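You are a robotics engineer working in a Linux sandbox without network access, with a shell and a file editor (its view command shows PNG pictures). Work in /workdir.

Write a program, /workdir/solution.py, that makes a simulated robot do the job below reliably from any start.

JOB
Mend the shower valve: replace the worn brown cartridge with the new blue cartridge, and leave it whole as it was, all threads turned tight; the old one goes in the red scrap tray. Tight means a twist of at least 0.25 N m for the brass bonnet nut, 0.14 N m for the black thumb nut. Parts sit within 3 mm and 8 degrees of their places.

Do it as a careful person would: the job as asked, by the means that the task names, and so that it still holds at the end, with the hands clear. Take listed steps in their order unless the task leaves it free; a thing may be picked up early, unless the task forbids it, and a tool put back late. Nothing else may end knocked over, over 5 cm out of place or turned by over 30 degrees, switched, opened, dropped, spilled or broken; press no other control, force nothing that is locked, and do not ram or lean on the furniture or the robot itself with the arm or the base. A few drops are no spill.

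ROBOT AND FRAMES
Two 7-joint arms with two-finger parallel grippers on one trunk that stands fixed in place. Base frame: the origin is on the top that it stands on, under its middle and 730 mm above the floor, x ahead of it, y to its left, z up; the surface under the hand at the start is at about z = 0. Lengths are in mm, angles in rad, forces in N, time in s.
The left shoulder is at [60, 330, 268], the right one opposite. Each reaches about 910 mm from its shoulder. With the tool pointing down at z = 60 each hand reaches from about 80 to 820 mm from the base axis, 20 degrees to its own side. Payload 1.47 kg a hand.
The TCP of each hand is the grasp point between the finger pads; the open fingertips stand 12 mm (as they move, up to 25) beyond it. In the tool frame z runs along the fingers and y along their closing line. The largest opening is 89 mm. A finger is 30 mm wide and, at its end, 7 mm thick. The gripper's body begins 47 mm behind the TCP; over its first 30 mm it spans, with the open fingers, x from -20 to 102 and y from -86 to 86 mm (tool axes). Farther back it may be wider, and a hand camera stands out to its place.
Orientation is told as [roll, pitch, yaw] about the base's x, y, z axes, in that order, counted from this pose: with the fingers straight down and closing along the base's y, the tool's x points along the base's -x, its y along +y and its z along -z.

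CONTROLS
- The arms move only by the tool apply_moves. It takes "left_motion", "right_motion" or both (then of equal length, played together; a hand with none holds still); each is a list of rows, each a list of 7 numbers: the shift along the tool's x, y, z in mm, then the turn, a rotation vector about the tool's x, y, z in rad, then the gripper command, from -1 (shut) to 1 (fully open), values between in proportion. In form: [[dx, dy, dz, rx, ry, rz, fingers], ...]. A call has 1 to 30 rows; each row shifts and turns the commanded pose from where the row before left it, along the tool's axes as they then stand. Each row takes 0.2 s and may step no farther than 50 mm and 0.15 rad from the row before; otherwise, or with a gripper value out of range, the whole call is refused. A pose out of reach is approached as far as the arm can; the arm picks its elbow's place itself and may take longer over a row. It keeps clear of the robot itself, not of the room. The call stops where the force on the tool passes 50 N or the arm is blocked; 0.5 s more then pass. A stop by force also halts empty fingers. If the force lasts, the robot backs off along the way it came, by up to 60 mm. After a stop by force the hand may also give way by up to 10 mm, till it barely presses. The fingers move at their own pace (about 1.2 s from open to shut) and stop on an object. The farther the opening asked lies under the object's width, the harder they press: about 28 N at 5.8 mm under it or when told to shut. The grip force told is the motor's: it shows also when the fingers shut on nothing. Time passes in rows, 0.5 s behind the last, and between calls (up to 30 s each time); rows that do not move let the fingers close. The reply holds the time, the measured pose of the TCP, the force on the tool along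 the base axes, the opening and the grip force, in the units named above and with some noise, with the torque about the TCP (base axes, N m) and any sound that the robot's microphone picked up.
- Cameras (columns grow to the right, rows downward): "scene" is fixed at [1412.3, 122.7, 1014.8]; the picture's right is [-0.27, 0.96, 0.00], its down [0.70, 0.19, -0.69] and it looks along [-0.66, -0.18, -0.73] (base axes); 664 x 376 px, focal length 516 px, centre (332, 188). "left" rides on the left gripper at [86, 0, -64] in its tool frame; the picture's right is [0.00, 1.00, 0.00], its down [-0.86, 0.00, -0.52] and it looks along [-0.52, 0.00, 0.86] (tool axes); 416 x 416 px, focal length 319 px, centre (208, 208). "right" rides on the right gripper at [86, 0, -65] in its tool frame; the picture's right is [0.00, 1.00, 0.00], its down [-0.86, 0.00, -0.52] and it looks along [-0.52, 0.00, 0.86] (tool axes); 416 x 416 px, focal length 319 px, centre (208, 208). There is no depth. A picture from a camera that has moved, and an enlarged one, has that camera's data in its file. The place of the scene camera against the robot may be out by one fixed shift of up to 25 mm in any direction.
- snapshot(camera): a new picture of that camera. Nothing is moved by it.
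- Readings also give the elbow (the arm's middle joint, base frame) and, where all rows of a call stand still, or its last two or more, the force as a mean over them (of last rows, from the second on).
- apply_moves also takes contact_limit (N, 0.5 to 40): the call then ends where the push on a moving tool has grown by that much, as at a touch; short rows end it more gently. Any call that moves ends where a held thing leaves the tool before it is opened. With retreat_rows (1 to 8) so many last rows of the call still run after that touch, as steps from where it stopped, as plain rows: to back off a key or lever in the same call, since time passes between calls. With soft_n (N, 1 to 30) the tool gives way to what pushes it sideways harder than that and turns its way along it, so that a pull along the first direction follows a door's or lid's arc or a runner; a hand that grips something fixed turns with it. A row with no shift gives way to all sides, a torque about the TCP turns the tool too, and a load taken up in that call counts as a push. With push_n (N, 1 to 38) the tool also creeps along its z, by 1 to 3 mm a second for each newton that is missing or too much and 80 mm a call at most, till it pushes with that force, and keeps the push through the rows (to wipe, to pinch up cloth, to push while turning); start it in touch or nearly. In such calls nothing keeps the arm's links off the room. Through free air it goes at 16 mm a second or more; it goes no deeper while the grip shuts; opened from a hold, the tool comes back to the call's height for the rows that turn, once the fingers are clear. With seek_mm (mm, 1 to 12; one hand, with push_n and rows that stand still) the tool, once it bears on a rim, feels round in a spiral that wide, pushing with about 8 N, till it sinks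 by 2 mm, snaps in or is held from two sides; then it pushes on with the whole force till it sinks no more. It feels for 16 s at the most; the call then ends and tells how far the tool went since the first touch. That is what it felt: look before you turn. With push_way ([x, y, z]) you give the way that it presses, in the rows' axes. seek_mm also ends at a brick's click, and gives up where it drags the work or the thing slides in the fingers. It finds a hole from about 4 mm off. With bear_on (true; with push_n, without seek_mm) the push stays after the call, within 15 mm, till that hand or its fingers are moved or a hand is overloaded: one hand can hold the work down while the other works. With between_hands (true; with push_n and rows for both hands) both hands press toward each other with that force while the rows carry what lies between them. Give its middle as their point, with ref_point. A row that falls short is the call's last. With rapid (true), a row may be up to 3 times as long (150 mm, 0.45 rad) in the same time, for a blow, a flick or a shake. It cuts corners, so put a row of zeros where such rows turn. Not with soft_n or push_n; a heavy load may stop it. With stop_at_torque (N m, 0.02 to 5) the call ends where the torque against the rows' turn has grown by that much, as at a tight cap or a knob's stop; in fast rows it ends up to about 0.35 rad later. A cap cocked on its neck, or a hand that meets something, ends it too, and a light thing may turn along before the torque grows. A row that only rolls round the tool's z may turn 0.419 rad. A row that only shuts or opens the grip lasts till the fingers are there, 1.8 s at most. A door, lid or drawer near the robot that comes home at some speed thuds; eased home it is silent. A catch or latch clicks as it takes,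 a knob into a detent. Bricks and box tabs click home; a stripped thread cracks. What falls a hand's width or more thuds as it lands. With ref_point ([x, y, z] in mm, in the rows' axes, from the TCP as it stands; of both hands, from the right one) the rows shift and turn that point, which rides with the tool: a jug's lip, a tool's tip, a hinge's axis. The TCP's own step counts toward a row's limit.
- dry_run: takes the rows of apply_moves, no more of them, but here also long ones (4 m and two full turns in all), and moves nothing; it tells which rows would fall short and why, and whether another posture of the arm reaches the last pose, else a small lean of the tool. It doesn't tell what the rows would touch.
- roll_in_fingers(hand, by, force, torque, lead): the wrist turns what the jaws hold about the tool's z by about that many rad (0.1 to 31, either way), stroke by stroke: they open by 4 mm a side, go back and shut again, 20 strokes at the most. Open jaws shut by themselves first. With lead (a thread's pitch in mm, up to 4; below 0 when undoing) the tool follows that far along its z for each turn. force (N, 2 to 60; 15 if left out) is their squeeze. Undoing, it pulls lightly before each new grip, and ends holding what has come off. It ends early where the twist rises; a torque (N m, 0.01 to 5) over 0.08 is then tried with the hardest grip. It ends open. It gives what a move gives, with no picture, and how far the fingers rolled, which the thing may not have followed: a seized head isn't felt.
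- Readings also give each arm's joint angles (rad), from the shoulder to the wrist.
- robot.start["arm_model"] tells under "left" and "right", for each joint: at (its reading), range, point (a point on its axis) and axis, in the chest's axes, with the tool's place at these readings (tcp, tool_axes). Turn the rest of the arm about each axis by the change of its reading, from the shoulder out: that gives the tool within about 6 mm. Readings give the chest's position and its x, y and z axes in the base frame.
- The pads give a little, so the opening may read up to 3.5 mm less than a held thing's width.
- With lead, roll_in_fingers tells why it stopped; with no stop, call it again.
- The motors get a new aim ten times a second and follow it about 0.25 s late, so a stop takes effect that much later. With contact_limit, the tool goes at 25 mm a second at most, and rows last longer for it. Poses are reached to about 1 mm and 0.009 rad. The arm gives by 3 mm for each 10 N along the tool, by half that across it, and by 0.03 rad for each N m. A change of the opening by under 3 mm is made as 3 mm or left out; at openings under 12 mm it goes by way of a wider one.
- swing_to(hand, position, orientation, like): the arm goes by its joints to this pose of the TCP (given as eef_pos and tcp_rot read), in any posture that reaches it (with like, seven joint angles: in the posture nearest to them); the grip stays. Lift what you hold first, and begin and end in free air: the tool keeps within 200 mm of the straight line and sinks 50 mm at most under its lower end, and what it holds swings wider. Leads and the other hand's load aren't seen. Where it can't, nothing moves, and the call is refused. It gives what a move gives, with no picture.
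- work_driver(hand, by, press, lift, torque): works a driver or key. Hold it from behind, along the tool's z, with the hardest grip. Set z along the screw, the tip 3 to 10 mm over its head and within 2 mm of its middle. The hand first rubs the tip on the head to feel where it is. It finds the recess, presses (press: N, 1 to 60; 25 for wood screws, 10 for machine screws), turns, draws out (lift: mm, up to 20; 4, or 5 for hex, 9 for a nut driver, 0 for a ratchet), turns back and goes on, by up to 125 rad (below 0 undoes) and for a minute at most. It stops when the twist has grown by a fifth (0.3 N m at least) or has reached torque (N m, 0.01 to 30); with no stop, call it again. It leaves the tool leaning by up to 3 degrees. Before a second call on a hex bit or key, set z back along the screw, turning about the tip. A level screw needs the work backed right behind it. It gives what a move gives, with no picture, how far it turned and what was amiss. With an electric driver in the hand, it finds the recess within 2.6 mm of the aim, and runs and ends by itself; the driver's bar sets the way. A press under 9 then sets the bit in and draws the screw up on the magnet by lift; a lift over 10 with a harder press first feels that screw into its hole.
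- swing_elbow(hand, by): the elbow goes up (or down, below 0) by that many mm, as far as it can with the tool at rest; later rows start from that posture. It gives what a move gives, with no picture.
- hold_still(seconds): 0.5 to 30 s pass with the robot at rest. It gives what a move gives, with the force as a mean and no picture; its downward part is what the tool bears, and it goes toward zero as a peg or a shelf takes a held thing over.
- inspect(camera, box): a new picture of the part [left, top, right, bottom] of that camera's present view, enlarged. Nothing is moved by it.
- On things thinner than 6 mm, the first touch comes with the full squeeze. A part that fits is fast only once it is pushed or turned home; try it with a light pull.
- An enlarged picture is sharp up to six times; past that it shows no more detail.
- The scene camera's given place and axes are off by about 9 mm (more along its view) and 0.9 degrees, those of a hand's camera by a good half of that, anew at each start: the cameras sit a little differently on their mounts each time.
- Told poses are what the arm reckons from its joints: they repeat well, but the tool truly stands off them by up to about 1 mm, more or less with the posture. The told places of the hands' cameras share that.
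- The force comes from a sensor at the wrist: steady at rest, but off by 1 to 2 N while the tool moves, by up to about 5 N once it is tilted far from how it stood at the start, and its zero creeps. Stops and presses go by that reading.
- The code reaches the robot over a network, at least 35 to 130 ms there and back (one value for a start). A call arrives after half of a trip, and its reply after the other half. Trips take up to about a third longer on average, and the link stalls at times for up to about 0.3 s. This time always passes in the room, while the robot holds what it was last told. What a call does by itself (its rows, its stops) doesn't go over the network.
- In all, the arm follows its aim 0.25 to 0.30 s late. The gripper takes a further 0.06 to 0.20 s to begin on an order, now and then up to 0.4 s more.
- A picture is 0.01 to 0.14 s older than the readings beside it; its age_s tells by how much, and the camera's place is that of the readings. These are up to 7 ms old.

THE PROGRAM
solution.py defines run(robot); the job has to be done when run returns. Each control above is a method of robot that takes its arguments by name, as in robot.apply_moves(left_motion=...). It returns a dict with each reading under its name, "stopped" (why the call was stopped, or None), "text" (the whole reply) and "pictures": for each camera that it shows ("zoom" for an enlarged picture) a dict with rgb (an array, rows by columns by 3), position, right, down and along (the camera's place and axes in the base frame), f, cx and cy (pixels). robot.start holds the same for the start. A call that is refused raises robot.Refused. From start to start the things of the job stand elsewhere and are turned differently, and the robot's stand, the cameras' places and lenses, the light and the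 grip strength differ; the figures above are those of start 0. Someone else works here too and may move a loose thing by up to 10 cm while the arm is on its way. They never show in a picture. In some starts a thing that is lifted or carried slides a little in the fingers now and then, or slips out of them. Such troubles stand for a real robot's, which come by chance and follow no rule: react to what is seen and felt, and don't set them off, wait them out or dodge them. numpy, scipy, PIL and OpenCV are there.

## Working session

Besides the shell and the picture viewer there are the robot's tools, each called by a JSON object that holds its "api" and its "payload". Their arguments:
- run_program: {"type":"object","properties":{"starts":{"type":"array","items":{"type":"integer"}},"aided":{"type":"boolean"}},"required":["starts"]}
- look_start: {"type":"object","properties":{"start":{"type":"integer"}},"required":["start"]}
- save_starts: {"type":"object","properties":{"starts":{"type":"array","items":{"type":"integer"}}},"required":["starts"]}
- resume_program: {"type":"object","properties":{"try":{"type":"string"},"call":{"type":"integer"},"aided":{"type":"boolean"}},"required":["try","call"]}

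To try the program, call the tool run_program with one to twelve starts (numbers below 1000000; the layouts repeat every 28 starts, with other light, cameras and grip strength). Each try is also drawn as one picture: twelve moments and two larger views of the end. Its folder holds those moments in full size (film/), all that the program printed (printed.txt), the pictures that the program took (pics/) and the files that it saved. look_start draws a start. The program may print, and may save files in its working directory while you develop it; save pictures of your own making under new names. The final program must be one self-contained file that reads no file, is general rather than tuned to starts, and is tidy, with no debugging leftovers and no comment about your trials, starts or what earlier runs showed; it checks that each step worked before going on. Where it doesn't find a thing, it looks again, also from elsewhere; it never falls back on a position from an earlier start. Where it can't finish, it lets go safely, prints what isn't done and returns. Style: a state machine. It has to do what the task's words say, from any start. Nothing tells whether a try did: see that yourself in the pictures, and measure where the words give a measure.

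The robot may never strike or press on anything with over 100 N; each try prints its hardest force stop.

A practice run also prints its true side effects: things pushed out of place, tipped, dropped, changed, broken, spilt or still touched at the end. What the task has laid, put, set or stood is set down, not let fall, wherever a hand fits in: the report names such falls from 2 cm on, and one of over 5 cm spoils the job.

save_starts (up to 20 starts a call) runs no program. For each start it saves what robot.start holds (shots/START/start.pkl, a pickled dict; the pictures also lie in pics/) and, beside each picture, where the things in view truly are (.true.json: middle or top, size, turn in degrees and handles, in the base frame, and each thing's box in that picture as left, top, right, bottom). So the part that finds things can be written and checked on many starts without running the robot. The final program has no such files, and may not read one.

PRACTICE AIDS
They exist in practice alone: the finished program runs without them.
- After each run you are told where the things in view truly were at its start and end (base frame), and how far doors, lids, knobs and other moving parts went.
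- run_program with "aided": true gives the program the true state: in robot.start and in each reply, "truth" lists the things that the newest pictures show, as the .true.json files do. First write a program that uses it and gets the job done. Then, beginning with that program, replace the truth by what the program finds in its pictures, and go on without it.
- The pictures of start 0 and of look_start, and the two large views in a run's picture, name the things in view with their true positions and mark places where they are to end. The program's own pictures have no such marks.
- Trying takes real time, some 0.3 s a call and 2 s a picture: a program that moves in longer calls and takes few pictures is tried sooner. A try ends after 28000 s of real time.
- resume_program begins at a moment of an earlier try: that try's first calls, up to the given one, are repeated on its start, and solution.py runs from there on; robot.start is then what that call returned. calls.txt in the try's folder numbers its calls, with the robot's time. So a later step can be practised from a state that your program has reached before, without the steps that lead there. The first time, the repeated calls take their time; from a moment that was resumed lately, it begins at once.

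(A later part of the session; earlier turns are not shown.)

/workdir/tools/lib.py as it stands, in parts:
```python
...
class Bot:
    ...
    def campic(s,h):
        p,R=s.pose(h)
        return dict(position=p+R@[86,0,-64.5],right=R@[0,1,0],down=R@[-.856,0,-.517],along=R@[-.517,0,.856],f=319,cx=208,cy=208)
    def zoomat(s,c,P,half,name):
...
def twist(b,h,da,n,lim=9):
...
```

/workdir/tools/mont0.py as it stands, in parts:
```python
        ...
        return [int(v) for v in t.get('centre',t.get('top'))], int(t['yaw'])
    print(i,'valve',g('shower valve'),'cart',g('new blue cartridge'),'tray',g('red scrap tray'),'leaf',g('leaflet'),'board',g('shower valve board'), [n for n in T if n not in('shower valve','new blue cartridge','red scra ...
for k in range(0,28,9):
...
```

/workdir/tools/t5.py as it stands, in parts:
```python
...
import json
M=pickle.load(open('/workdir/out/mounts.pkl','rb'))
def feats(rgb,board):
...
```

```bash
cd /workdir; df -h . | tail -1; cat > src/00_head.py <<'E'
"""Mends the shower valve with the right arm and its hand camera.

Every thing is a small solid model. Colour says roughly where it is; fitting the model's edges
to the pictures says exactly where. The same models keep the hand clear of what stands about.
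The job itself is the state machine in class Job. Lengths are in mm, angles in rad, forces in N.
"""
import copy
from functools import cached_property, lru_cache

import cv2
import numpy as np
from scipy.optimize import least_squares
from scipy.spatial.transform import Rotation

E
cat > src/10_geom.py <<'E'
# ---------------------------------------------------------------- geometry

X, Y, Z = np.eye(3)
DOWN = np.diag([-1.0, 1.0, -1.0])       # tool axes at roll = pitch = yaw = 0
DEGREE = np.pi / 180


def vec(*values):
    return np.array(values, float)


def unit(v):
    return v / (np.linalg.norm(v, axis=-1, keepdims=True) + 1e-12)


def norm(v):
    return float(np.linalg.norm(v))


def rot(axis_angle):
    return cv2.Rodrigues(np.array(axis_angle, float))[0]


def rotvec(R):
    return Rotation.from_matrix(R).as_rotvec()


def wrap(angle):
    return (angle + np.pi) % (2 * np.pi) - np.pi


def bearing(v):
    return float(np.arctan2(v[1], v[0]))


def heading(angle):
    return vec(np.cos(angle), np.sin(angle), 0)


def flat(v):
    return vec(v[0], v[1], 0)


def around(count):
    return np.arange(count) * 2 * np.pi / count


def angle_between(a, b):
    return float(np.arctan2(norm(np.cross(a, b)), np.dot(a, b)))


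def swing(a, b):
    """The least rotation that takes direction a to direction b."""
    axis = np.cross(a, b)
    if norm(axis) < 1e-9:
        axis = np.cross(a, X if abs(a[0]) < 0.9 else Y)
    return rot(unit(axis) * angle_between(a, b))


def hand_axes(side, lean=0.0):
    """Tool axes with the camera toward bearing `side`; `lean` tips the fingers that way."""
    return rot(heading(side - np.pi / 2) * lean) @ rot(Z * (side + np.pi)) @ DOWN


class Pose:
    """A place and three axes. Calling it maps its own points to the outer frame."""

    def __init__(self, p, R=None):
        self.p = np.array(p, float)
        self.R = np.eye(3) if R is None else np.array(R, float)

    def __call__(self, points):
        return np.asarray(points, float) @ self.R.T + self.p

    def __mul__(self, other):
        return Pose(self(other.p), self.R @ other.R)

    def local(self, points):
        return (np.asarray(points, float) - self.p) @ self.R

    def inverse(self):
        return Pose(-self.p @ self.R, self.R.T)

    def shifted(self, shift):
        return Pose(self.p + shift, self.R)

    def raised_to(self, z):
        return self.shifted(Z * max(0.0, z - self.p[2]))

    def nudged(self, twist, pivot=(0, 0, 0)):
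        """Shifted by twist[:3] and turned by twist[3:] about one of its own points."""
        R = rot(twist[3:]) @ self.R
        return Pose(self(pivot) + twist[:3] - R @ pivot, R)

    @property
    def axis(self):
        return self.R[:, 2]

    @property
    def tilt(self):
        return angle_between(self.axis, Z)


E
cat > src/20_shape.py <<'E'
# ---------------------------------------------------------------- shapes

class Shape:
    """A rigid thing made of round walls and boxes, with the edges that a camera sees on it.

    walls: (x, y, low z, high z, low radius, high radius, bore radius)
    boxes: (low corner, high corner)
    rims:  (x, y, z, radius)
    lines: (one end, other end)
    """

    def __init__(self, walls=(), boxes=(), rims=(), lines=()):
        self.walls, self.boxes = list(walls), [(vec(*a), vec(*b)) for a, b in boxes]
        self.rims, self.lines = list(rims), [(vec(*a), vec(*b)) for a, b in lines]

    def __add__(self, other):
        return Shape(self.walls + other.walls, self.boxes + other.boxes,
                     self.rims + other.rims, self.lines + other.lines)

    def at(self, x, y, z):
        d = vec(x, y, z)
        return Shape([(w[0] + x, w[1] + y, w[2] + z, w[3] + z, *w[4:]) for w in self.walls],
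                     [(a + d, b + d) for a, b in self.boxes],
                     [(r[0] + x, r[1] + y, r[2] + z, r[3]) for r in self.rims],
                     [(a + d, b + d) for a, b in self.lines])

    @cached_property
    def hulls(self):
        """The corner points of each wall and each box."""
        ring = np.array([heading(a) for a in around(16)])
        corners = np.array(list(np.ndindex(2, 2, 2)))
        return ([np.vstack([ring * r0 + (x, y, z0), ring * r1 + (x, y, z1)])
                 for x, y, z0, z1, r0, r1, _ in self.walls]
                + [low + corners * (high - low) for low, high in self.boxes])

    @cached_property
    def corners(self):
        return np.vstack(self.hulls)

    @cached_property
    def middle(self):
        return (self.corners.min(0) + self.corners.max(0)) / 2

    @cached_property
    def radius(self):
        return float(np.linalg.norm(self.corners - self.middle, axis=1).max())

    def skin(self, spacing):
        """Points all over the surface."""
        points = []
        for x, y, z0, z1, r0, r1, _ in self.walls:
            ring = np.array([heading(a) for a in around(max(6, int(6.3 * r0 / spacing)))])
            for t in np.linspace(0, 1, 2 + int((z1 - z0) / spacing)):
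                points.append(ring * (r0 + t * (r1 - r0)) + (x, y, z0 + t * (z1 - z0)))
        for low, high in self.boxes:
            counts = 2 + ((high - low) // spacing).astype(int)
            grid = np.array(list(np.ndindex(*counts))) / (counts - 1)
            points.append(low + grid[((grid == 0) | (grid == 1)).any(1)] * (high - low))
        return np.vstack(points)

    def distance(self, points):
        """How far each point lies outside at least; below zero inside."""
        x, y, z = np.moveaxis(points, -1, 0)
        nearest = np.full(x.shape, np.inf)
        for cx, cy, z0, z1, r0, r1, bore in self.walls:
            r = np.hypot(x - cx, y - cy)
            beside = r - (r0 if r0 == r1 else np.interp(z, (z0, z1), (r0, r1)))
            if bore:
                beside = np.maximum(beside, bore - r)
            nearest = np.minimum(nearest, np.maximum(beside, np.maximum(z0 - z, z - z1)))
        for low, high in self.boxes:
            nearest = np.minimum(nearest, np.maximum(low - points, points - high).max(-1))
        return nearest

    def hides(self, points, eye, grown=0.0):
        """Which points cannot be seen from the eye because this shape is in the way."""
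        steps = np.r_[0.6:6:0.6, 6:40:1.5, 40:130:2.5][:, None]
        return (self.distance(points[:, None] + steps * unit(eye - points)[:, None]) < grown).any(1)

    def outline(self, eye, spacing):
        """Points on the edges that the eye sees, and the edges' directions there."""
        points, ways, lines = [], [], list(self.lines)
        for x, y, z, r in self.rims:
            a = around(max(6, int(2 * np.pi * r / spacing)))
            points.append(np.c_[x + r * np.cos(a), y + r * np.sin(a), z + 0 * a])
            ways.append(np.c_[-np.sin(a), np.cos(a), 0 * a])
        for x, y, z0, z1, r0, r1, _ in self.walls:
            to_eye = eye - (x, y, z0)
            cosine = (r0 + (r1 - r0) / (z1 - z0) * to_eye[2]) / (norm(to_eye[:2]) + 1e-9)
            for side in (-1, 1) if abs(cosine) < 1 else ():
                out = heading(bearing(to_eye) + side * np.arccos(cosine))
                lines.append((vec(x, y, z0) + r0 * out, vec(x, y, z1) + r1 * out))
        for a, b in lines:
            count = max(1, int(norm(np.cross(b - a, unit(eye - a))) / spacing))
            points.append(a + np.outer((np.arange(count) + 0.5) / count, b - a))
            ways.append(np.tile(unit(b - a), (count, 1)))
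        points, ways = np.vstack(points), np.vstack(ways)
        seen = ~self.hides(points, eye, -0.15)
        return points[seen], ways[seen]


def turned_part(*walls, rims=()):
    """A round part from its walls (low z, high z, low radius, high radius, bore radius)."""
    edges = {(z, r) for z0, z1, r0, r1, _ in walls for z, r in ((z0, r0), (z1, r1))}
    return Shape([(0, 0, *w) for w in walls], rims=[(0, 0, *e) for e in sorted(edges | set(rims))])


def rectangle(half_x, half_y, z):
    corners = [(half_x * a, half_y * b, z) for a, b in ((1, 1), (-1, 1), (-1, -1), (1, -1))]
    return list(zip(corners, corners[1:] + corners[:1]))


def slab(half_x, half_y, low, high):
    return Shape(boxes=[((-half_x, -half_y, low), (half_x, half_y, high))],
                 lines=rectangle(half_x, half_y, high))


# ---------------------------------------------------------------- the hand

WIDE_OPEN = 89.0
PALM = Shape(boxes=[((20, -24, -100), (102, 24, -47)), ((-20, -30, -77), (20, 30, -47)),
                    ((-38, -55, -160), (38, 55, -77))])
WRIST = turned_part((-300, -160, 50, 50, 0))


def finger_reach(gap):
    """How far the fingertips stand beyond the TCP at this opening."""
    return float(np.interp(gap, [0, 10, 25, 35, 50, 70, 89], [24.8, 25.4, 25.3, 24.9, 23.3, 18.8, 12.5]))


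@lru_cache(None)
def fingers(gap):
    """The fingers and their links in the tool frame."""
    tip, boxes = finger_reach(gap), []
    for side in (-1, 1):
        for half, y0, y1, z0, z1 in ((15, 0, 7, -38, 0), (13, 6, 15, -45, -13), (15, 4, 23, -54, -35),
                                     (15, 8, 41, -85, -50)):
            y = sorted((side * (gap / 2 + y0), side * (gap / 2 + y1)))
            boxes.append(((-half, y[0], tip + z0), (half, y[1], tip + z1)))
    return Shape(boxes=boxes)


@lru_cache(None)
def hand_points(gap):
    """Points all over the hand in the tool frame, and how much room each needs to spare."""
    groups = ((fingers(gap).skin(10), 0), (PALM.skin(14), 5), (WRIST.skin(25), 12))
    return (np.vstack([points for points, _ in groups]),
            np.concatenate([np.full(len(points), spare) for points, spare in groups]))


E
cat > src/25_things.py <<'E'
# ---------------------------------------------------------------- the things of the job

BOARD_TOP = 12.0
STUD_TOP, STEM_TOP, NECK_TOP = 136.0, 154.5, 99.5       # heights on the valve

STUD = turned_part((118, 135, 3, 3, 0), rims=[(STUD_TOP, 2.1)])
POST = turned_part((75, 118, 6, 6, 0)) + STUD
NECK = turned_part((50, 84, 23, 23, 15.5), (84, NECK_TOP, 19, 19, 15.5), rims=[(NECK_TOP, 15.5)])
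PIPES = Shape(boxes=[((-96, -11, 52), (-22, 11, 76)), ((22, -11, 52), (96, 11, 76))])
VALVE = slab(100, 65, BOARD_TOP, 50) + NECK + PIPES + POST.at(60, 0, 0) + POST.at(-60, 0, 0)

BARREL = turned_part((1.5, 49.5, 14, 14, 0), rims=[(10.5, 14), (28, 14)])
STEM = turned_part((49.5, 91.5, 5, 5, 0), (91.5, 95, 5, 4, 0))
CARTRIDGE = BARREL + STEM + Shape(walls=[(0, 0, 0, 1.5, 12.5, 14, 0)])
BONNET = turned_part((0, 26, 25, 25, 7.25), rims=[(26, 7.25)])
PLATE = (slab(80, 55, 0, 3) + turned_part((3, 17, 20, 20, 8.6), rims=[(17, 8.6)])
         + Shape(rims=[(60, 0, 3, 4), (-60, 0, 3, 4)]))
NUT = turned_part((0, 4, 8, 8, 3.25), (4, 14, 12.5, 12.5, 3.25), rims=[(14, 3.25)])
KNOB = turned_part((0, 6, 17, 17, 0), (6, 27.7, 22, 22, 0), (27.7, 33.3, 22, 17.3, 0), rims=[(33.3, 8)])

BOARD = slab(420, 170, 0, BOARD_TOP).at(0, -50, 0)       # in the valve's frame
TRAY_FLOOR = 4.0
TRAY = Shape(boxes=[((-65, -50, 0), (65, 50, TRAY_FLOOR)),
                    ((-65, -50, 0), (-60, 50, 30)), ((60, -50, 0), (65, 50, 30)),
                    ((-65, -50, 0), (65, -45, 30)), ((-65, 45, 0), (65, 50, 30))],
             lines=rectangle(65, 50, 30) + rectangle(60, 45, 30))
LEAFLET_SLOPE = 63 * DEGREE
SHEET = slab(210, 148.5, -2, 0).at(0, 148.5, 0)          # from the middle of its lower edge
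BEHIND_SHEET = Shape(boxes=[((-210, 0, -40), (210, 297, 0))])


class Thing:
    """Something on the bench. `paints` pairs each colour with the piece that shows it."""

    def __init__(self, name, shape, paints=(), solid=None):
        self.name, self.shape, self.paints = name, shape, paints
        self.solid = solid or shape
        self.pose = None

    @property
    def place(self):
        return self.pose(self.shape.middle)


class Part(Thing):
    """A part of the valve, with its own z along its axis and its origin at its foot.

    seat:    where its foot is on the valve
    grip:    the TCP's height over its foot when it is held along its axis
    waists:  (height, width) of the places where it can be pinched; the first is used with `grip`
    mouth:   the height of its foot where it would stand on top of what it has to slip over
    pitch:   of its thread, with `twist` as the torque to tighten it with
    """

    def __init__(self, name, shape, paints, seat, grip, waists, mouth, pitch=0.0, twist=0.0):
        super().__init__(name, shape, paints)
        self.seat, self.grip, self.waists, self.mouth = vec(*seat), grip, waists, mouth
        self.pitch, self.twist = pitch, twist
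        self.seated = True

    @property
    def width(self):
        return self.waists[0][1]


def cartridge(name, paints):
    return Part(name, CARTRIDGE, paints, (0, 0, 59.5), 77.5, [(72, 10), (28, 28)], NECK_TOP)


def thumb_nut(x):
    return Part("black thumb nut", NUT, [("black", NUT)], (x, 0, 121), 29.5, [(9, 25)], STUD_TOP, 1.0, 0.2)


E
cat > src/30_view.py <<'E'
# ---------------------------------------------------------------- pictures

def ramp(values, off, on):
    return np.clip((values - off) / (on - off), 0, 1)


# How surely a pixel has each colour, from how much warmer, greener and lighter it is than the board.
COLOURS = {
    "blue": lambda warm, green, light: ramp(warm, -0.7, -1.1),
    "red": lambda warm, green, light: ramp(green, -0.2, -0.35),
    "brass": lambda warm, green, light: ramp(warm, 0.12, 0.3) * ramp(green, 0.05, 0.14),
    "brown": lambda warm, green, light: 0.3 + 0.7 * ramp(np.abs(warm), 0.05, 0.13),
    "grey": lambda warm, green, light: ramp(warm, -0.12, -0.28) * ramp(warm, -1.0, -0.8),
    "black": lambda warm, green, light: ramp(warm, -0.1, -0.25) * ramp(warm, -1.0, -0.8) * ramp(light, 0.0, -0.25),
    "white": lambda warm, green, light: ramp(warm, -0.12, -0.28) * ramp(light, -0.15, 0.15),
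    "wood": lambda warm, green, light: ramp(np.abs(warm), 0.2, 0.1) * ramp(np.abs(green), 0.12, 0.06),
}


class Eye:
    """What has been learnt about the hand camera: its true seat, and how the board looks to it."""

    def __init__(self):
        self.mount = Pose((0, 0, 0))
        self.wood = vec(135, 105, 72)


class View:
    """One picture of the hand camera. `load` is the shape and pose of what the fingers held."""

    def __init__(self, picture, eye, tool, gap, load=None):
        self.rgb = np.asarray(picture["rgb"], np.float32)
        axes = np.array([picture[k] for k in ("right", "down", "along")], float).T
        self.told = Pose(picture["position"], rot(rotvec(axes)))
        self.f, self.centre = picture["f"], vec(picture["cx"], picture["cy"]) - 0.5
        self.eye, self.tool, self.gap, self.load = eye, tool, round(gap), load
        self.kept = {}

    def keep(self, key, make):
        if key not in self.kept:
            self.kept[key] = make()
        return self.kept[key]

    def halved(self):
        view = copy.copy(self)
        view.rgb, view.f, view.centre, view.kept = cv2.pyrDown(self.rgb), self.f / 2, self.centre / 2, {}
        return view

    def shrunk(self, point, scale):
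        """The view with no less than that many pixels per mm at the point, if it has more."""
        if self.scale(point) < 2 * scale or len(self.rgb) < 100:
            return self
        return self.keep("halved", self.halved).shrunk(point, scale)

    @property
    def camera(self):
        return self.told * self.eye.mount

    def pixel(self, points, camera=None):
        q = (camera or self.camera).local(points)
        return self.centre + self.f * q[..., :2] / np.maximum(q[..., 2:], 10.0)

    def ray(self, pixel):
        return unit(self.camera.R @ vec(*(pixel - self.centre) / self.f, 1))

    def at_height(self, pixel, z):
        ray, eye = self.ray(pixel), self.camera.p
        return eye + ray * (z - eye[2]) / min(ray[2], -1e-3)

    def scale(self, point):
        """Pixels per mm at that point."""
        return self.f / max(norm(point - self.told.p), 10.0)

    def silhouette(self, shape, pose):
        mask = np.zeros(self.rgb.shape[:2], np.uint8)
        camera = self.camera
        for hull in shape.hulls:
            corners = np.round(8 * self.pixel(pose(hull), camera)).astype(np.int32)
            cv2.fillConvexPoly(mask, cv2.convexHull(corners), 1, shift=3)
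        return mask

    def shadow_of(self, solids, grown=2):
        """The pixels that these shapes cover, and a few more round them."""
        mask = np.zeros(self.rgb.shape[:2], np.uint8)
        for shape, pose in solids:
            mask |= self.silhouette(shape, pose)
        return cv2.dilate(mask, np.ones((2 * grown + 1, 2 * grown + 1), np.uint8)) > 0

    @property
    def behind_load(self):
        return self.keep("load", lambda: self.shadow_of([self.load] if self.load else []))

    @property
    def behind_hand(self):
        return self.keep("hand", lambda: self.shadow_of([(fingers(self.gap), self.tool)]) | self.behind_load)

    def shows(self, points):
        """Which points are in the picture, and behind neither the fingers nor their load."""
        pixels = np.round(self.pixel(points)).astype(int)
        inside = np.clip(pixels, 2, np.array(self.rgb.shape[1::-1]) - 3)
        seen = (pixels == inside).all(1) & ~self.behind_load[inside[:, 1], inside[:, 0]]
        doubtful = seen & self.behind_hand[inside[:, 1], inside[:, 0]]
        eye, points = self.tool.local(self.camera.p), self.tool.local(points[doubtful])
        near = eye + (points - eye) * np.minimum(1, 150 / np.linalg.norm(points - eye, axis=1))[:, None]
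        seen[doubtful] = ~fingers(self.gap).hides(near, eye, 0.8)
        return seen

    def colour(self, name):
        def make():
            r, g, b = np.log((cv2.GaussianBlur(self.rgb, (0, 0), 0.7) + 6) / (self.eye.wood + 6)).transpose(2, 0, 1)
            return COLOURS[name](r - b, g - (r + b) / 2, (r + g + b) / 3).astype(np.float32)
        return self.keep(name, make)

    def blobs(self, name, known=()):
        """The middles and areas of the patches of that colour which the known shapes don't cover."""
        mask = (self.colour(name) > 0.5) & ~self.behind_hand & ~self.shadow_of(known)
        mask = cv2.morphologyEx(mask.astype(np.uint8), cv2.MORPH_OPEN, np.ones((3, 3), np.uint8))
        _, _, stats, middles = cv2.connectedComponentsWithStats(mask)
        return list(zip(middles[1:], stats[1:, cv2.CC_STAT_AREA]))

    @staticmethod
    def sample(image, pixels):
        grid = np.ascontiguousarray(pixels.reshape(-1, 2), np.float32)
        count = len(grid)
        grid = np.vstack([grid, np.zeros((256 - count % 256, 2), np.float32)]).reshape(-1, 256, 2)
        values = cv2.remap(image, grid, None, cv2.INTER_LINEAR, borderMode=cv2.BORDER_REPLICATE)
        return values.reshape(grid.size // 2, -1)[:count].reshape(pixels.shape[:-1] + image.shape[2:])

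    @property
    def tones(self):
        return self.keep("tones", lambda: cv2.GaussianBlur(16 * np.sqrt(self.rgb + 4), (0, 0), 0.8))

    def edges_of(self, shape, pose):
        """The shape's edge points in sight (own frame), their pixels and the edges' normals."""
        points, ways = shape.outline(pose.local(self.camera.p), 3 / self.scale(pose(shape.middle)))
        seen = self.shows(pose(points))
        points, ways = points[seen], ways[seen]
        pixels = self.pixel(pose(points))
        along = unit(self.pixel(pose(points + 0.1 * ways)) - pixels)
        return points, pixels, along[:, ::-1] * (1, -1)


# ---------------------------------------------------------------- fitting shapes to pictures

WAYS = np.eye(6)                        # a fit may shift along x, y, z and turn about them
SLIDE, RISE, SHIFT, SLIDE_AND_TURN = WAYS[:2], WAYS[2:3], WAYS[:3], WAYS[[0, 1, 5]]


class Edges:
    """Where a picture shows a shape's edges, looked for within `reach` mm of where they should be."""

    def __init__(self, view, shape, pose, reach):
        place = pose(shape.middle)
        self.view = view = view.shrunk(place, 3 / reach)
        self.window = window = max(2.0, reach * view.scale(place))
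        self.points, pixels, self.normals = view.edges_of(shape, pose)
        offsets = 0.5 * np.arange(-round(2 * window) - 2, round(2 * window) + 3)
        across = pixels[:, None] + offsets[:, None] * self.normals[:, None]
        along = self.normals[:, None, ::-1] * (1, -1)
        profile = sum(view.sample(view.tones, across + k * along) for k in (-1, 0, 1)) / 3
        slope = np.sqrt(((profile[:, 2:] - profile[:, :-2]) ** 2).mean(-1))
        left, middle, right, offsets = slope[:, :-2], slope[:, 1:-1], slope[:, 2:], offsets[2:-2]
        merit = np.sqrt(middle) * ((middle >= left) & (middle >= right)) / (1 + (offsets / window) ** 2)
        row, best = np.arange(len(pixels)), merit.argmax(1)
        a, b, c = left[row, best], middle[row, best], right[row, best]
        self.offsets = offsets[best] + 0.25 * np.clip((a - c) / np.minimum(a - 2 * b + c, -1e-6), -1, 1)
        self.found = (self.normals * pixels).sum(1) + self.offsets
        self.clear = np.where(merit[row, best] > 0, b ** 2 / (b ** 2 + 9), 0)

    def misses(self, pose, camera=None):
        pixels = self.view.pixel(pose(self.points), camera)
        return self.clear * ((self.normals * pixels).sum(1) - self.found) / self.window


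def narrowing(reach, least=0.4):
    return np.geomspace(reach, least, 2 + int(np.log(reach / least) / 0.55))


def solve(misses, count):
    return least_squares(misses, np.zeros(count), loss="cauchy", f_scale=0.25, max_nfev=12).x


def fit(shape, pose, views, ways=SLIDE, reach=4.0):
    """Moves the pose in the given ways till the shape's edges lie on those in the pictures."""
    ways = ways / vec(1, 1, 1, *[shape.radius] * 3)
    for window in narrowing(reach):
        edges = [Edges(view, shape, pose, window) for view in views]

        def misses(x):
            moved = pose.nudged(x @ ways, shape.middle)
            return np.concatenate([e.misses(moved) for e in edges] + [0.1 * x / window])

        pose = pose.nudged(solve(misses, len(ways)) @ ways, shape.middle)
    return pose


def fit_mount(shape, pose, views, eye, reach):
    """Fits the shape's place on its level and the camera's true seat to several pictures."""
    steps = vec(1, 1, 0.01, 1, 1, 1, 0.005, 0.005, 0.005)
    for window in narrowing(reach):
        edges = [Edges(view, shape, pose, window) for view in views]

        def unpack(x):
            return pose.nudged((x * steps)[:3] @ SLIDE_AND_TURN), eye.mount.nudged((x * steps)[3:])

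        def misses(x):
            moved, mount = unpack(x)
            return np.concatenate([e.misses(moved, e.view.told * mount) for e in edges] + [0.1 * x / window])

        pose, eye.mount = unpack(solve(misses, 9))
    return pose


def agreement(shape, pose, views):
    """The share of the shape's edges that the pictures show where the pose puts them."""
    edges = [Edges(view, shape, pose, 1.6) for view in views]
    good = sum((e.clear / (1 + (e.offsets / max(1.0, 0.35 * e.window)) ** 4)).sum() for e in edges)
    return good / max(20, sum(len(e.points) for e in edges))


class Paintwork:
    """Scores poses of a thing by how its pieces cover their colours in some pictures."""

    def __init__(self, thing, place, views, known=()):
        self.shape, self.maps = thing.shape, []
        for view in views:
            view = view.shrunk(place, 18 / thing.shape.radius)
            in_sight = ~view.behind_hand & ~view.shadow_of(known, 0)
            for name, piece in thing.paints:
                self.maps.append((view, piece, ((2 * view.colour(name) - 1) * in_sight).astype(np.float32),
                                  in_sight.astype(np.uint8)))

    def score(self, pose):
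        return sum(float(worth[view.silhouette(piece, pose) > 0].sum()) for view, piece, worth, _ in self.maps)

    def share(self, pose):
        """From -1, where the thing's outline holds none of its colours, to 1."""
        area = sum(int((view.silhouette(piece, pose) & in_sight).sum()) for view, piece, _, in_sight in self.maps)
        return self.score(pose) / max(area, 20)

    def climb(self, pose, ways, step):
        """The best pose that ever shorter steps lead to."""
        ways = ways / vec(1, 1, 1, *[self.shape.radius] * 3)
        best = self.score(pose)
        for _ in range(60):
            before = best
            for way in np.vstack([ways, -ways]):
                trial = pose.nudged(way * step, self.shape.middle)
                score = self.score(trial)
                if score > best:
                    best, pose = score, trial
            if best == before:
                step /= 2
                if step < self.shape.radius / 60:
                    break
        return pose


E
cd tools; cat > dev.py <<'E'
import glob,pickle,sys,time
_src=''.join(open(f).read() for f in sorted(glob.glob('/workdir/src/*.py')))
open('/tmp/sol_dev.py','w').write(_src)
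exec(compile(_src,'/tmp/sol_dev.py','exec'))
np.set_printoptions(precision=2,suppress=True,linewidth=200)
def load(f,eye=None):
    q=pickle.load(open(f,'rb')); s=q['state']
    tool=Pose(s['right_eef_pos'],Rotation.from_euler('xyz',s['right_tcp_rot']).as_matrix()@DOWN)
    v=View(q,eye or Eye(),tool,s['right_finger_gap']); v.truth=q.get('truth'); v.name=f; return v
def eye_of(s):
    M=pickle.load(open('/workdir/out/mounts.pkl','rb')); e=Eye(); e.mount=Pose(*M[s][2:]); return e
def bgr(view): return np.ascontiguousarray(view.rgb[:,:,::-1]).clip(0,255).astype(np.uint8)
def draw(view,items,k=1,hand=False):
    im=cv2.resize(bgr(view),None,fx=k,fy=k,interpolation=cv2.INTER_CUBIC)
    if hand:
        c,_=cv2.findContours(cv2.resize(view.silhouette(fingers(view.gap),view.tool),None,fx=k,fy=k),cv2.RETR_LIST,cv2.CHAIN_APPROX_NONE); cv2.drawContours(im,c,-1,(0,0,255),1)
    for sh,po in items:
        _,px,_=view.edges_of(sh,po)
        for u in px[::2]: cv2.circle(im,tuple(int(round(16*((x+.5)*k-.5))) for x in u),12,(0,255,0),-1,cv2.LINE_AA,4)
    return im
def crop(view,items,P,half,size=400):
    c=view.pixel(P); r=half*view.scale(P); k=size/(2*r)
    M=np.array([[k,0,size/2-k*c[0]],[0,k,size/2-k*c[1]]])
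    im=cv2.warpAffine(bgr(view),M,(size,size),flags=cv2.INTER_CUBIC)
    for sh,po in items:
        _,px,_=view.edges_of(sh,po)
        for u in px[::max(1,int(2.5/k))]: cv2.circle(im,tuple(int(round(16*x)) for x in M@[*u,1]),14,(0,255,0),-1,cv2.LINE_AA,4)
    return im
def sheet(ims,cols,f='/workdir/out/b.png'):
    ims=list(ims)
    while len(ims)%cols: ims.append(np.zeros_like(ims[0]))
    cv2.imwrite(f,np.vstack([np.hstack(ims[i:i+cols]) for i in range(0,len(ims),cols)]))
E
cat > t6.py <<'E'
from dev import *
e=eye_of(5); ims=[]
R='/workdir/runs/'
for f,sh,g in (('004_start5/knobheld',KNOB,26),('008_start5/held',NUT,29.5),('009_start5/plateheld',PLATE,30),('009_start5/bheld',BONNET,30),('010_start5/oldheld',CARTRIDGE,77.5),('010_start5/newheld',CARTRIDGE,77)):
    v=load(R+f+'.pkl',e); p0=v.tool*Pose((0,0,g),rot(Y*np.pi)@rot(Z*np.pi/2))
    t=time.time(); p=fit(sh,p0,[v],WAYS,4); t=time.time()-t
    out=[]
    rng=np.random.default_rng(0)
    for i in range(8):
        q=fit(sh,p0.nudged(np.r_[v.tool.R@(rng.normal(size=3)*(2.5,.3,2.5)),v.tool.R@(rng.normal(size=3)*(.01,.08,.03))],sh.middle),[v],WAYS,8); out.append(round(norm(q.p-p.p),1))
    H=v.tool.inverse()*p
    print(f,H.p,np.degrees(H.axis[:2]),round(np.degrees(bearing(H.R[:,0])),1),round(agreement(sh,p,[v]),2),round(t,2),out)
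    ims.append(draw(v,[(sh,p)],1,True))
for n in ('f89','f70','f50','f35','f10','f0'): ims.append(draw(load(R+'004_start5/'+n+'.pkl',e),[],1,True))
sheet(ims,4)
E
python t6.py
```

```text
/dev/vda        252G  1.7G   80G   3% /Traceback (most recent call last):
  File "/workdir/tools/t6.py", line 5, in <module>
    v=load(R+f+'.pkl',e); p0=v.tool*Pose((0,0,g),rot(Y*np.pi)@rot(Z*np.pi/2))
  File "/workdir/tools/dev.py", line 8, in load
    tool=Pose(s['right_eef_pos'],Rotation.from_euler('xyz',s['right_tcp_rot']).as_matrix()@DOWN)
              ~^^^^^^^^^^^^^^^^^
KeyError: 'right_eef_pos'
```

View /workdir/out/b.png

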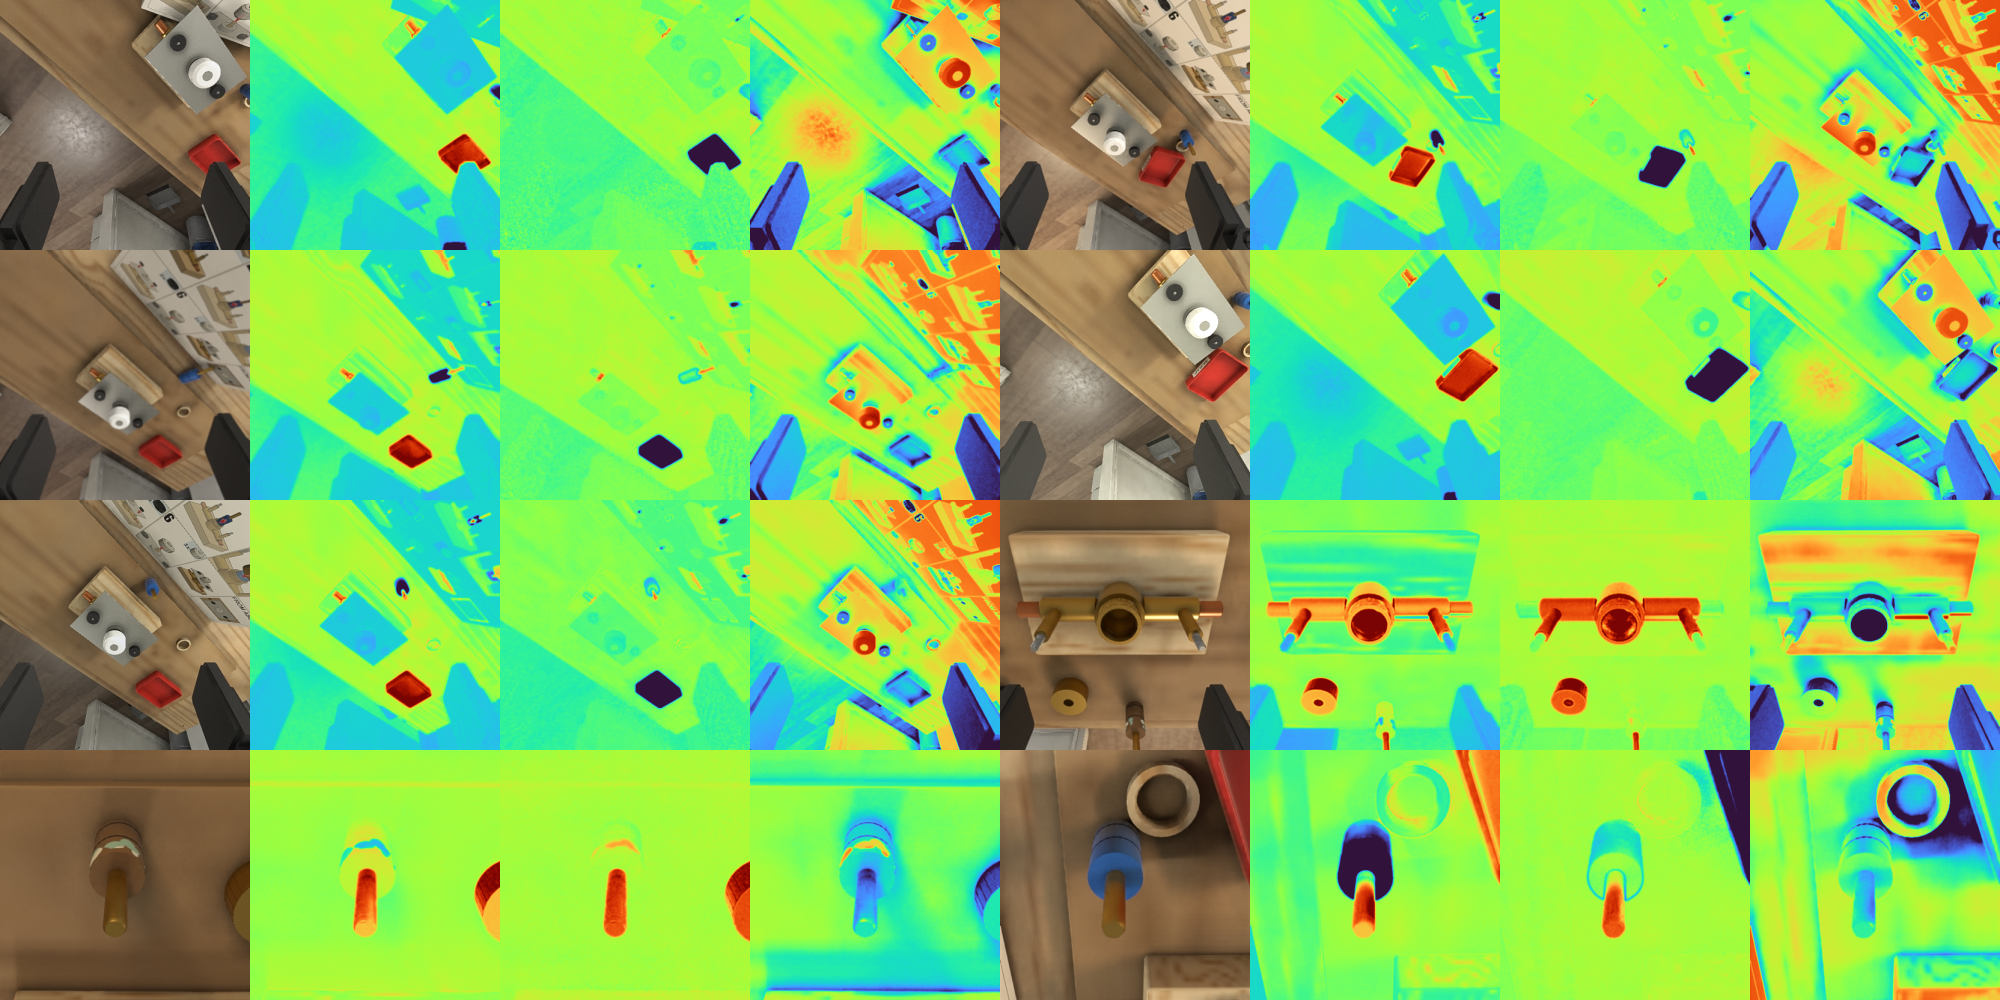

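```bash
cd /workdir/tools; python - <<'E'
import re
s=open('dev.py').read()
s=s.replace("def load(f,eye=None):\n    q=pickle.load(open(f,'rb')); s=q['state']\n","""def load(f,eye=None,gap=None):
    q=pickle.load(open(f,'rb')); s=q.get('state',{})
    if 'right_eef_pos' not in s:
        r=load('/workdir/runs/019_start5/v0.pkl'); v=View(q,eye,None,gap); v.tool=v.told*(r.told.inverse()*r.tool); return v
""")
open('dev.py','w').write(s)
s=open('t6.py').read()
s=s.replace("v=load(R+f+'.pkl',e)","v=load(R+f+'.pkl',e,{KNOB:44,NUT:24,PLATE:40,BONNET:49,CARTRIDGE:10}[sh])").replace("n+'.pkl',e)","n+'.pkl',e,int(n[1:]))")
open('t6.py','w').write(s)
E
python t6.py; python -c "
from dev import *
r=load('/workdir/runs/019_start5/v0.pkl'); c=r.tool.inverse()*r.told; print(c.p,c.R.round(4))"
```

```text
004_start5/knobheld [ 0.38  1.24 27.13] [-0.93  0.14] 62.8 0.71 0.09 [0.1, 0.0, 28.8, 0.0, 0.0, 19.4, 0.1, 0.0]
008_start5/held [-1.28  0.59 29.37] [ 0.95 -0.31] 99.5 0.86 0.05 [7.0, 7.2, 39.3, 7.3, 7.1, 7.2, 7.1, 7.3]
009_start5/plateheld [-0.01  1.05 30.34] [-0.15  0.39] 89.9 0.79 0.07 [0.0, 0.0, 3.0, 0.0, 0.0, 0.0, 0.0, 0.0]
009_start5/bheld [ 0.25  1.   31.39] [-0.09  0.41] 88.5 0.81 0.06 [0.0, 0.0, 0.0, 0.0, 0.0, 0.0, 0.0, 0.0]
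010_start5/oldheld [-0.77  1.07 78.14] [-0.66 -0.1 ] 79.6 0.71 0.07 [9.0, 0.1, 19.8, 0.0, 0.0, 0.0, 3.8, 0.0]
010_start5/newheld [ 0.46  0.48 77.6 ] [-0.36  0.46] 89.9 0.83 0.05 [0.1, 0.0, 2.3, 0.1, 0.0, 9.4, 0.1, 0.0]
[ 86.38   0.98 -63.65] [[ 0.   -0.85 -0.52]
 [ 1.    0.    0.  ]
 [-0.   -0.52  0.85]]
```

View /workdir/out/b.png

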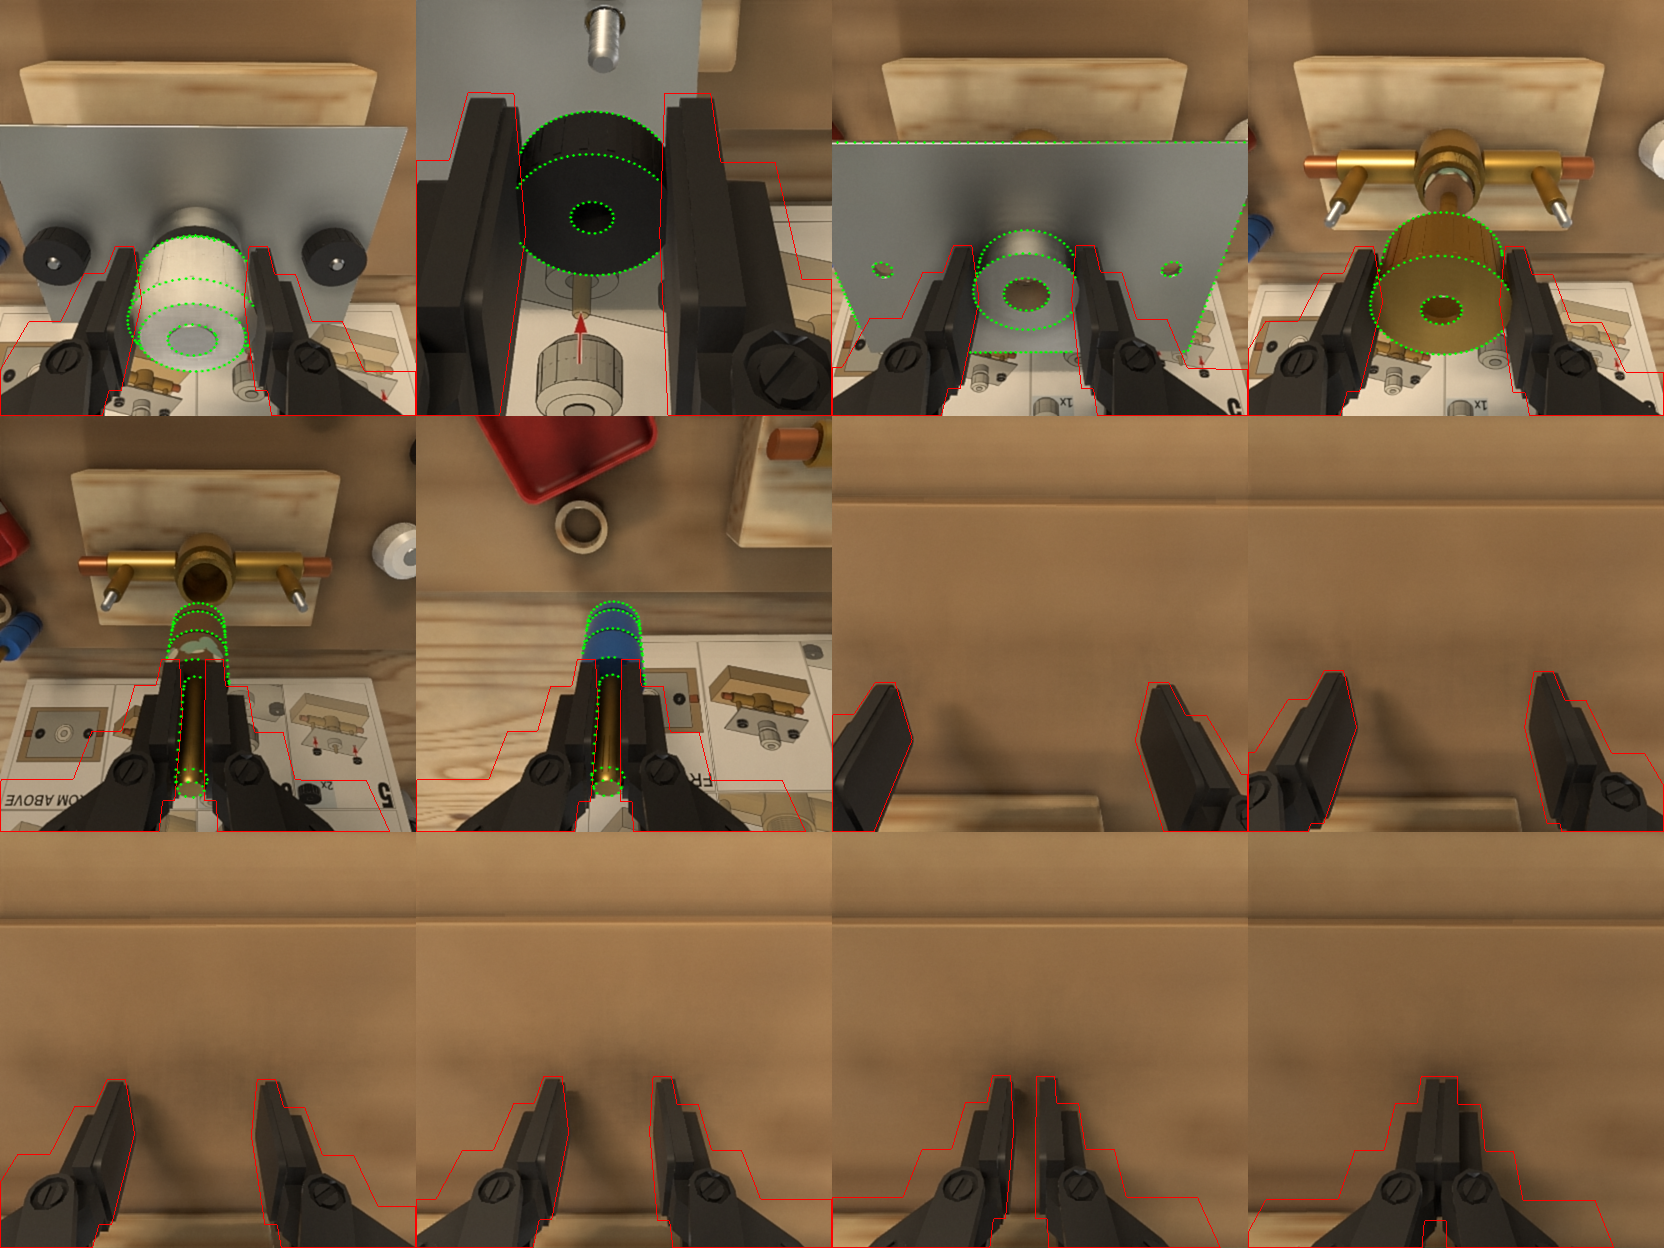

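```bash
cd /workdir/tools; python - <<'E'
from dev import *
for f in sorted(glob.glob('/workdir/runs/019_start5/*[0-2].pkl'))[:8]+sorted(glob.glob('/workdir/runs/018_start[458]/c[0-3].pkl')):
    r=load(f); c=r.tool.inverse()*r.told; print(f[14:],c.p,c.R[:,2].round(4),r.f)
for s in (4,5,8,19,22): print(s,eye_of(s).mount.p,np.degrees(rotvec(eye_of(s).mount.R)))
st=pickle.load(open(f'/workdir/shots/5/start.pkl','rb'))
tool=Pose(st['right_eef_pos'],Rotation.from_euler('xyz',st['right_tcp_rot']).as_matrix()@DOWN)
print((tool.inverse()*View(st['pictures']['right'],None,tool,89).told).p)
E
```

```text
019_start5/bon0.pkl [ 86.2    0.97 -63.6 ] [-0.52  0.    0.86] 962.2
019_start5/bon1.pkl [ 86.03  -0.33 -63.74] [-0.52 -0.    0.86] 969.2
019_start5/knob0.pkl [ 86.48   0.73 -64.1 ] [-0.52 -0.    0.86] 976.4
019_start5/knob1.pkl [ 86.62  -0.94 -64.3 ] [-0.52 -0.    0.86] 969.2
019_start5/new0.pkl [ 85.95   0.75 -63.98] [-0.52  0.    0.86] 644.6
019_start5/new1.pkl [ 85.4   -0.33 -63.95] [-0.52 -0.    0.86] 641.5
019_start5/nut0.pkl [ 85.85   0.94 -63.8 ] [-0.52  0.    0.86] 1427.8
019_start5/nut1.pkl [ 86.21  -0.61 -63.68] [-0.52 -0.    0.86] 1427.8
018_start4/c0.pkl [ 85.87   0.51 -63.57] [-0.52 -0.    0.85] 319.2
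018_start4/c1.pkl [ 86.65   0.52 -63.77] [-0.52  0.    0.86] 319.2
018_start4/c2.pkl [ 86.61  -0.76 -64.17] [-0.52  0.    0.86] 319.2
018_start4/c3.pkl [ 86.18  -1.01 -64.04] [-0.52 -0.    0.86] 319.2
018_start5/c0.pkl [ 86.41  -1.15 -63.98] [-0.52 -0.    0.86] 319.2
018_start5/c1.pkl [ 85.23  -0.24 -64.  ] [-0.52 -0.    0.86] 319.2
018_start5/c2.pkl [ 85.96   0.72 -64.  ] [-0.52  0.    0.86] 319.2
018_start5/c3.pkl [ 86.86   0.25 -63.67] [-0.52  0.    0.86] 319.2
018_start8/c0.pkl [ 87.53   0.14 -64.04] [-0.52 -0.    0.86] 319.2
018_start8/c1.pkl [ 86.39  -0.96 -63.94] [-0.52  0.    0.86] 319.2
018_start8/c2.pkl [ 85.43  -0.81 -63.8 ] [-0.52  0.    0.85] 319.2
018_start8/c3.pkl [ 85.91   0.42 -63.67] [-0.52  0.    0.86] 319.2
4 [-2.67  1.99 -5.92] [ 0.15 -0.18  0.05]
5 [ 5.09  1.69 -9.9 ] [ 0.33  0.07 -0.18]
8 [-2.56  0.89  1.17] [-0.38 -0.16  0.55]
19 [ 4.56 -1.96 -1.12] [-0.02 -0.32  0.64]
22 [ 3.51  2.34 -0.21] [ 0.03  0.26 -0.  ]
[ 87.1  -0.6 -63.8]
```

```bash
cd /workdir/tools; cat > t7.py <<'E'
from dev import *
M=pickle.load(open('/workdir/out/mounts.pkl','rb'))
A=PLATE.at(0,0,118)+NUT.at(60,0,121)+NUT.at(-60,0,121)+KNOB.at(0,0,139)
VP={4:(381.8,35.4),5:(523.3,-106.1),8:(594,-106.1),19:(381.8,35.4),22:(523.3,-106.1)}
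out={}
for s in VP:
    for mode in 'AB':
        e=Eye(); po=Pose(*M[s][:2])
        vs=[load(f'/workdir/runs/018_start{s}/c{i}.pkl',e) for i in range(7)]
        if mode=='A': print('   offs',[ (v.told.p-v.tool((86.2,0,-63.9))).round(1).tolist() for v in vs])
        if mode=='B':
            for v in vs: v.told=Pose(v.tool((86.2,0,-63.9)),v.told.R)
        t=time.time(); po=fit_mount(A,po.shifted((4,-5,0)),vs[:6],e,12); t=time.time()-t
        per=np.array([fit(A,po,[v],SLIDE,1.5).p[:2]-po.p[:2] for v in vs])
        print(s,mode,'off truth',po.p[:2]-VP[s],'mount',e.mount.p,'agree',round(agreement(A,po,vs),3),'per-view rms',np.sqrt((per**2).mean()).round(2),round(t,1))
    out[s]=(po.p,po.R,e.mount.p,e.mount.R)
pickle.dump(out,open('/workdir/out/mountsB.pkl','wb'))
E
python t7.py
```

```text
   offs [[0.6, 0.1, -0.3], [0.7, 0.1, -0.1], [0.7, 0.6, 0.3], [1.0, -0.1, 0.1], [0.7, 0.2, 0.2], [0.5, 0.3, 0.2], [0.6, 0.2, 0.3]]
4 A off truth [ 1.17 -0.15] mount [-2.62  2.24 -5.93] agree 0.776 per-view rms 0.13 0.9
4 B off truth [ 0.49 -0.36] mount [-3.05  2.06 -5.92] agree 0.784 per-view rms 0.07 0.6
   offs [[-1.0, -0.6, 0.1], [-0.7, -0.7, 0.1], [-0.5, -0.6, 0.1], [-0.3, -0.6, -0.2], [-0.6, -0.8, -0.0], [-0.8, -0.1, 0.0], [-0.9, 0.2, -0.1]]
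5 A off truth [-0.67 -0.81] mount [ 5.03  1.89 -9.92] agree 0.73 per-view rms 0.15 0.7
5 B off truth [-0.02 -0.12] mount [  4.8    1.5  -10.03] agree 0.719 per-view rms 0.18 0.6
   offs [[-0.8, 1.1, 0.1], [-0.7, 0.7, 0.0], [-0.4, 1.0, -0.1], [-0.4, 0.3, -0.2], [-0.6, 0.9, -0.2], [-0.7, 1.0, -0.0], [-0.7, 1.0, 0.1]]
8 A off truth [-0.88  1.45] mount [-2.47  1.1   1.11] agree 0.686 per-view rms 0.18 0.7
8 B off truth [-0.32  0.76] mount [-2.72  0.73  1.13] agree 0.657 per-view rms 0.23 0.6
   offs [[-0.1, 1.0, -0.7], [-0.3, 0.6, -0.1], [-0.1, 1.0, -0.1], [-0.4, 0.6, 0.2], [-0.1, 1.1, -0.1], [-0.6, 1.3, -0.7], [-0.5, 1.2, -0.7]]
19 A off truth [-1.55  2.18] mount [ 4.54 -1.68 -1.21] agree 0.776 per-view rms 0.14 0.7
19 B off truth [-1.3   1.28] mount [ 4.7  -2.08 -1.14] agree 0.788 per-view rms 0.1 0.6
   offs [[0.6, -0.1, 0.1], [0.7, -0.1, -0.0], [0.9, -0.4, 0.4], [1.0, -0.0, 0.4], [1.1, -0.2, 0.0], [0.8, -0.1, -0.1], [0.9, -0.2, -0.1]]
22 A off truth [ 1.22 -0.12] mount [ 3.57  2.5  -0.24] agree 0.795 per-view rms 0.09 0.7
22 B off truth [0.4  0.04] mount [ 3.59  2.76 -0.34] agree 0.79 per-view rms 0.11 0.6
```

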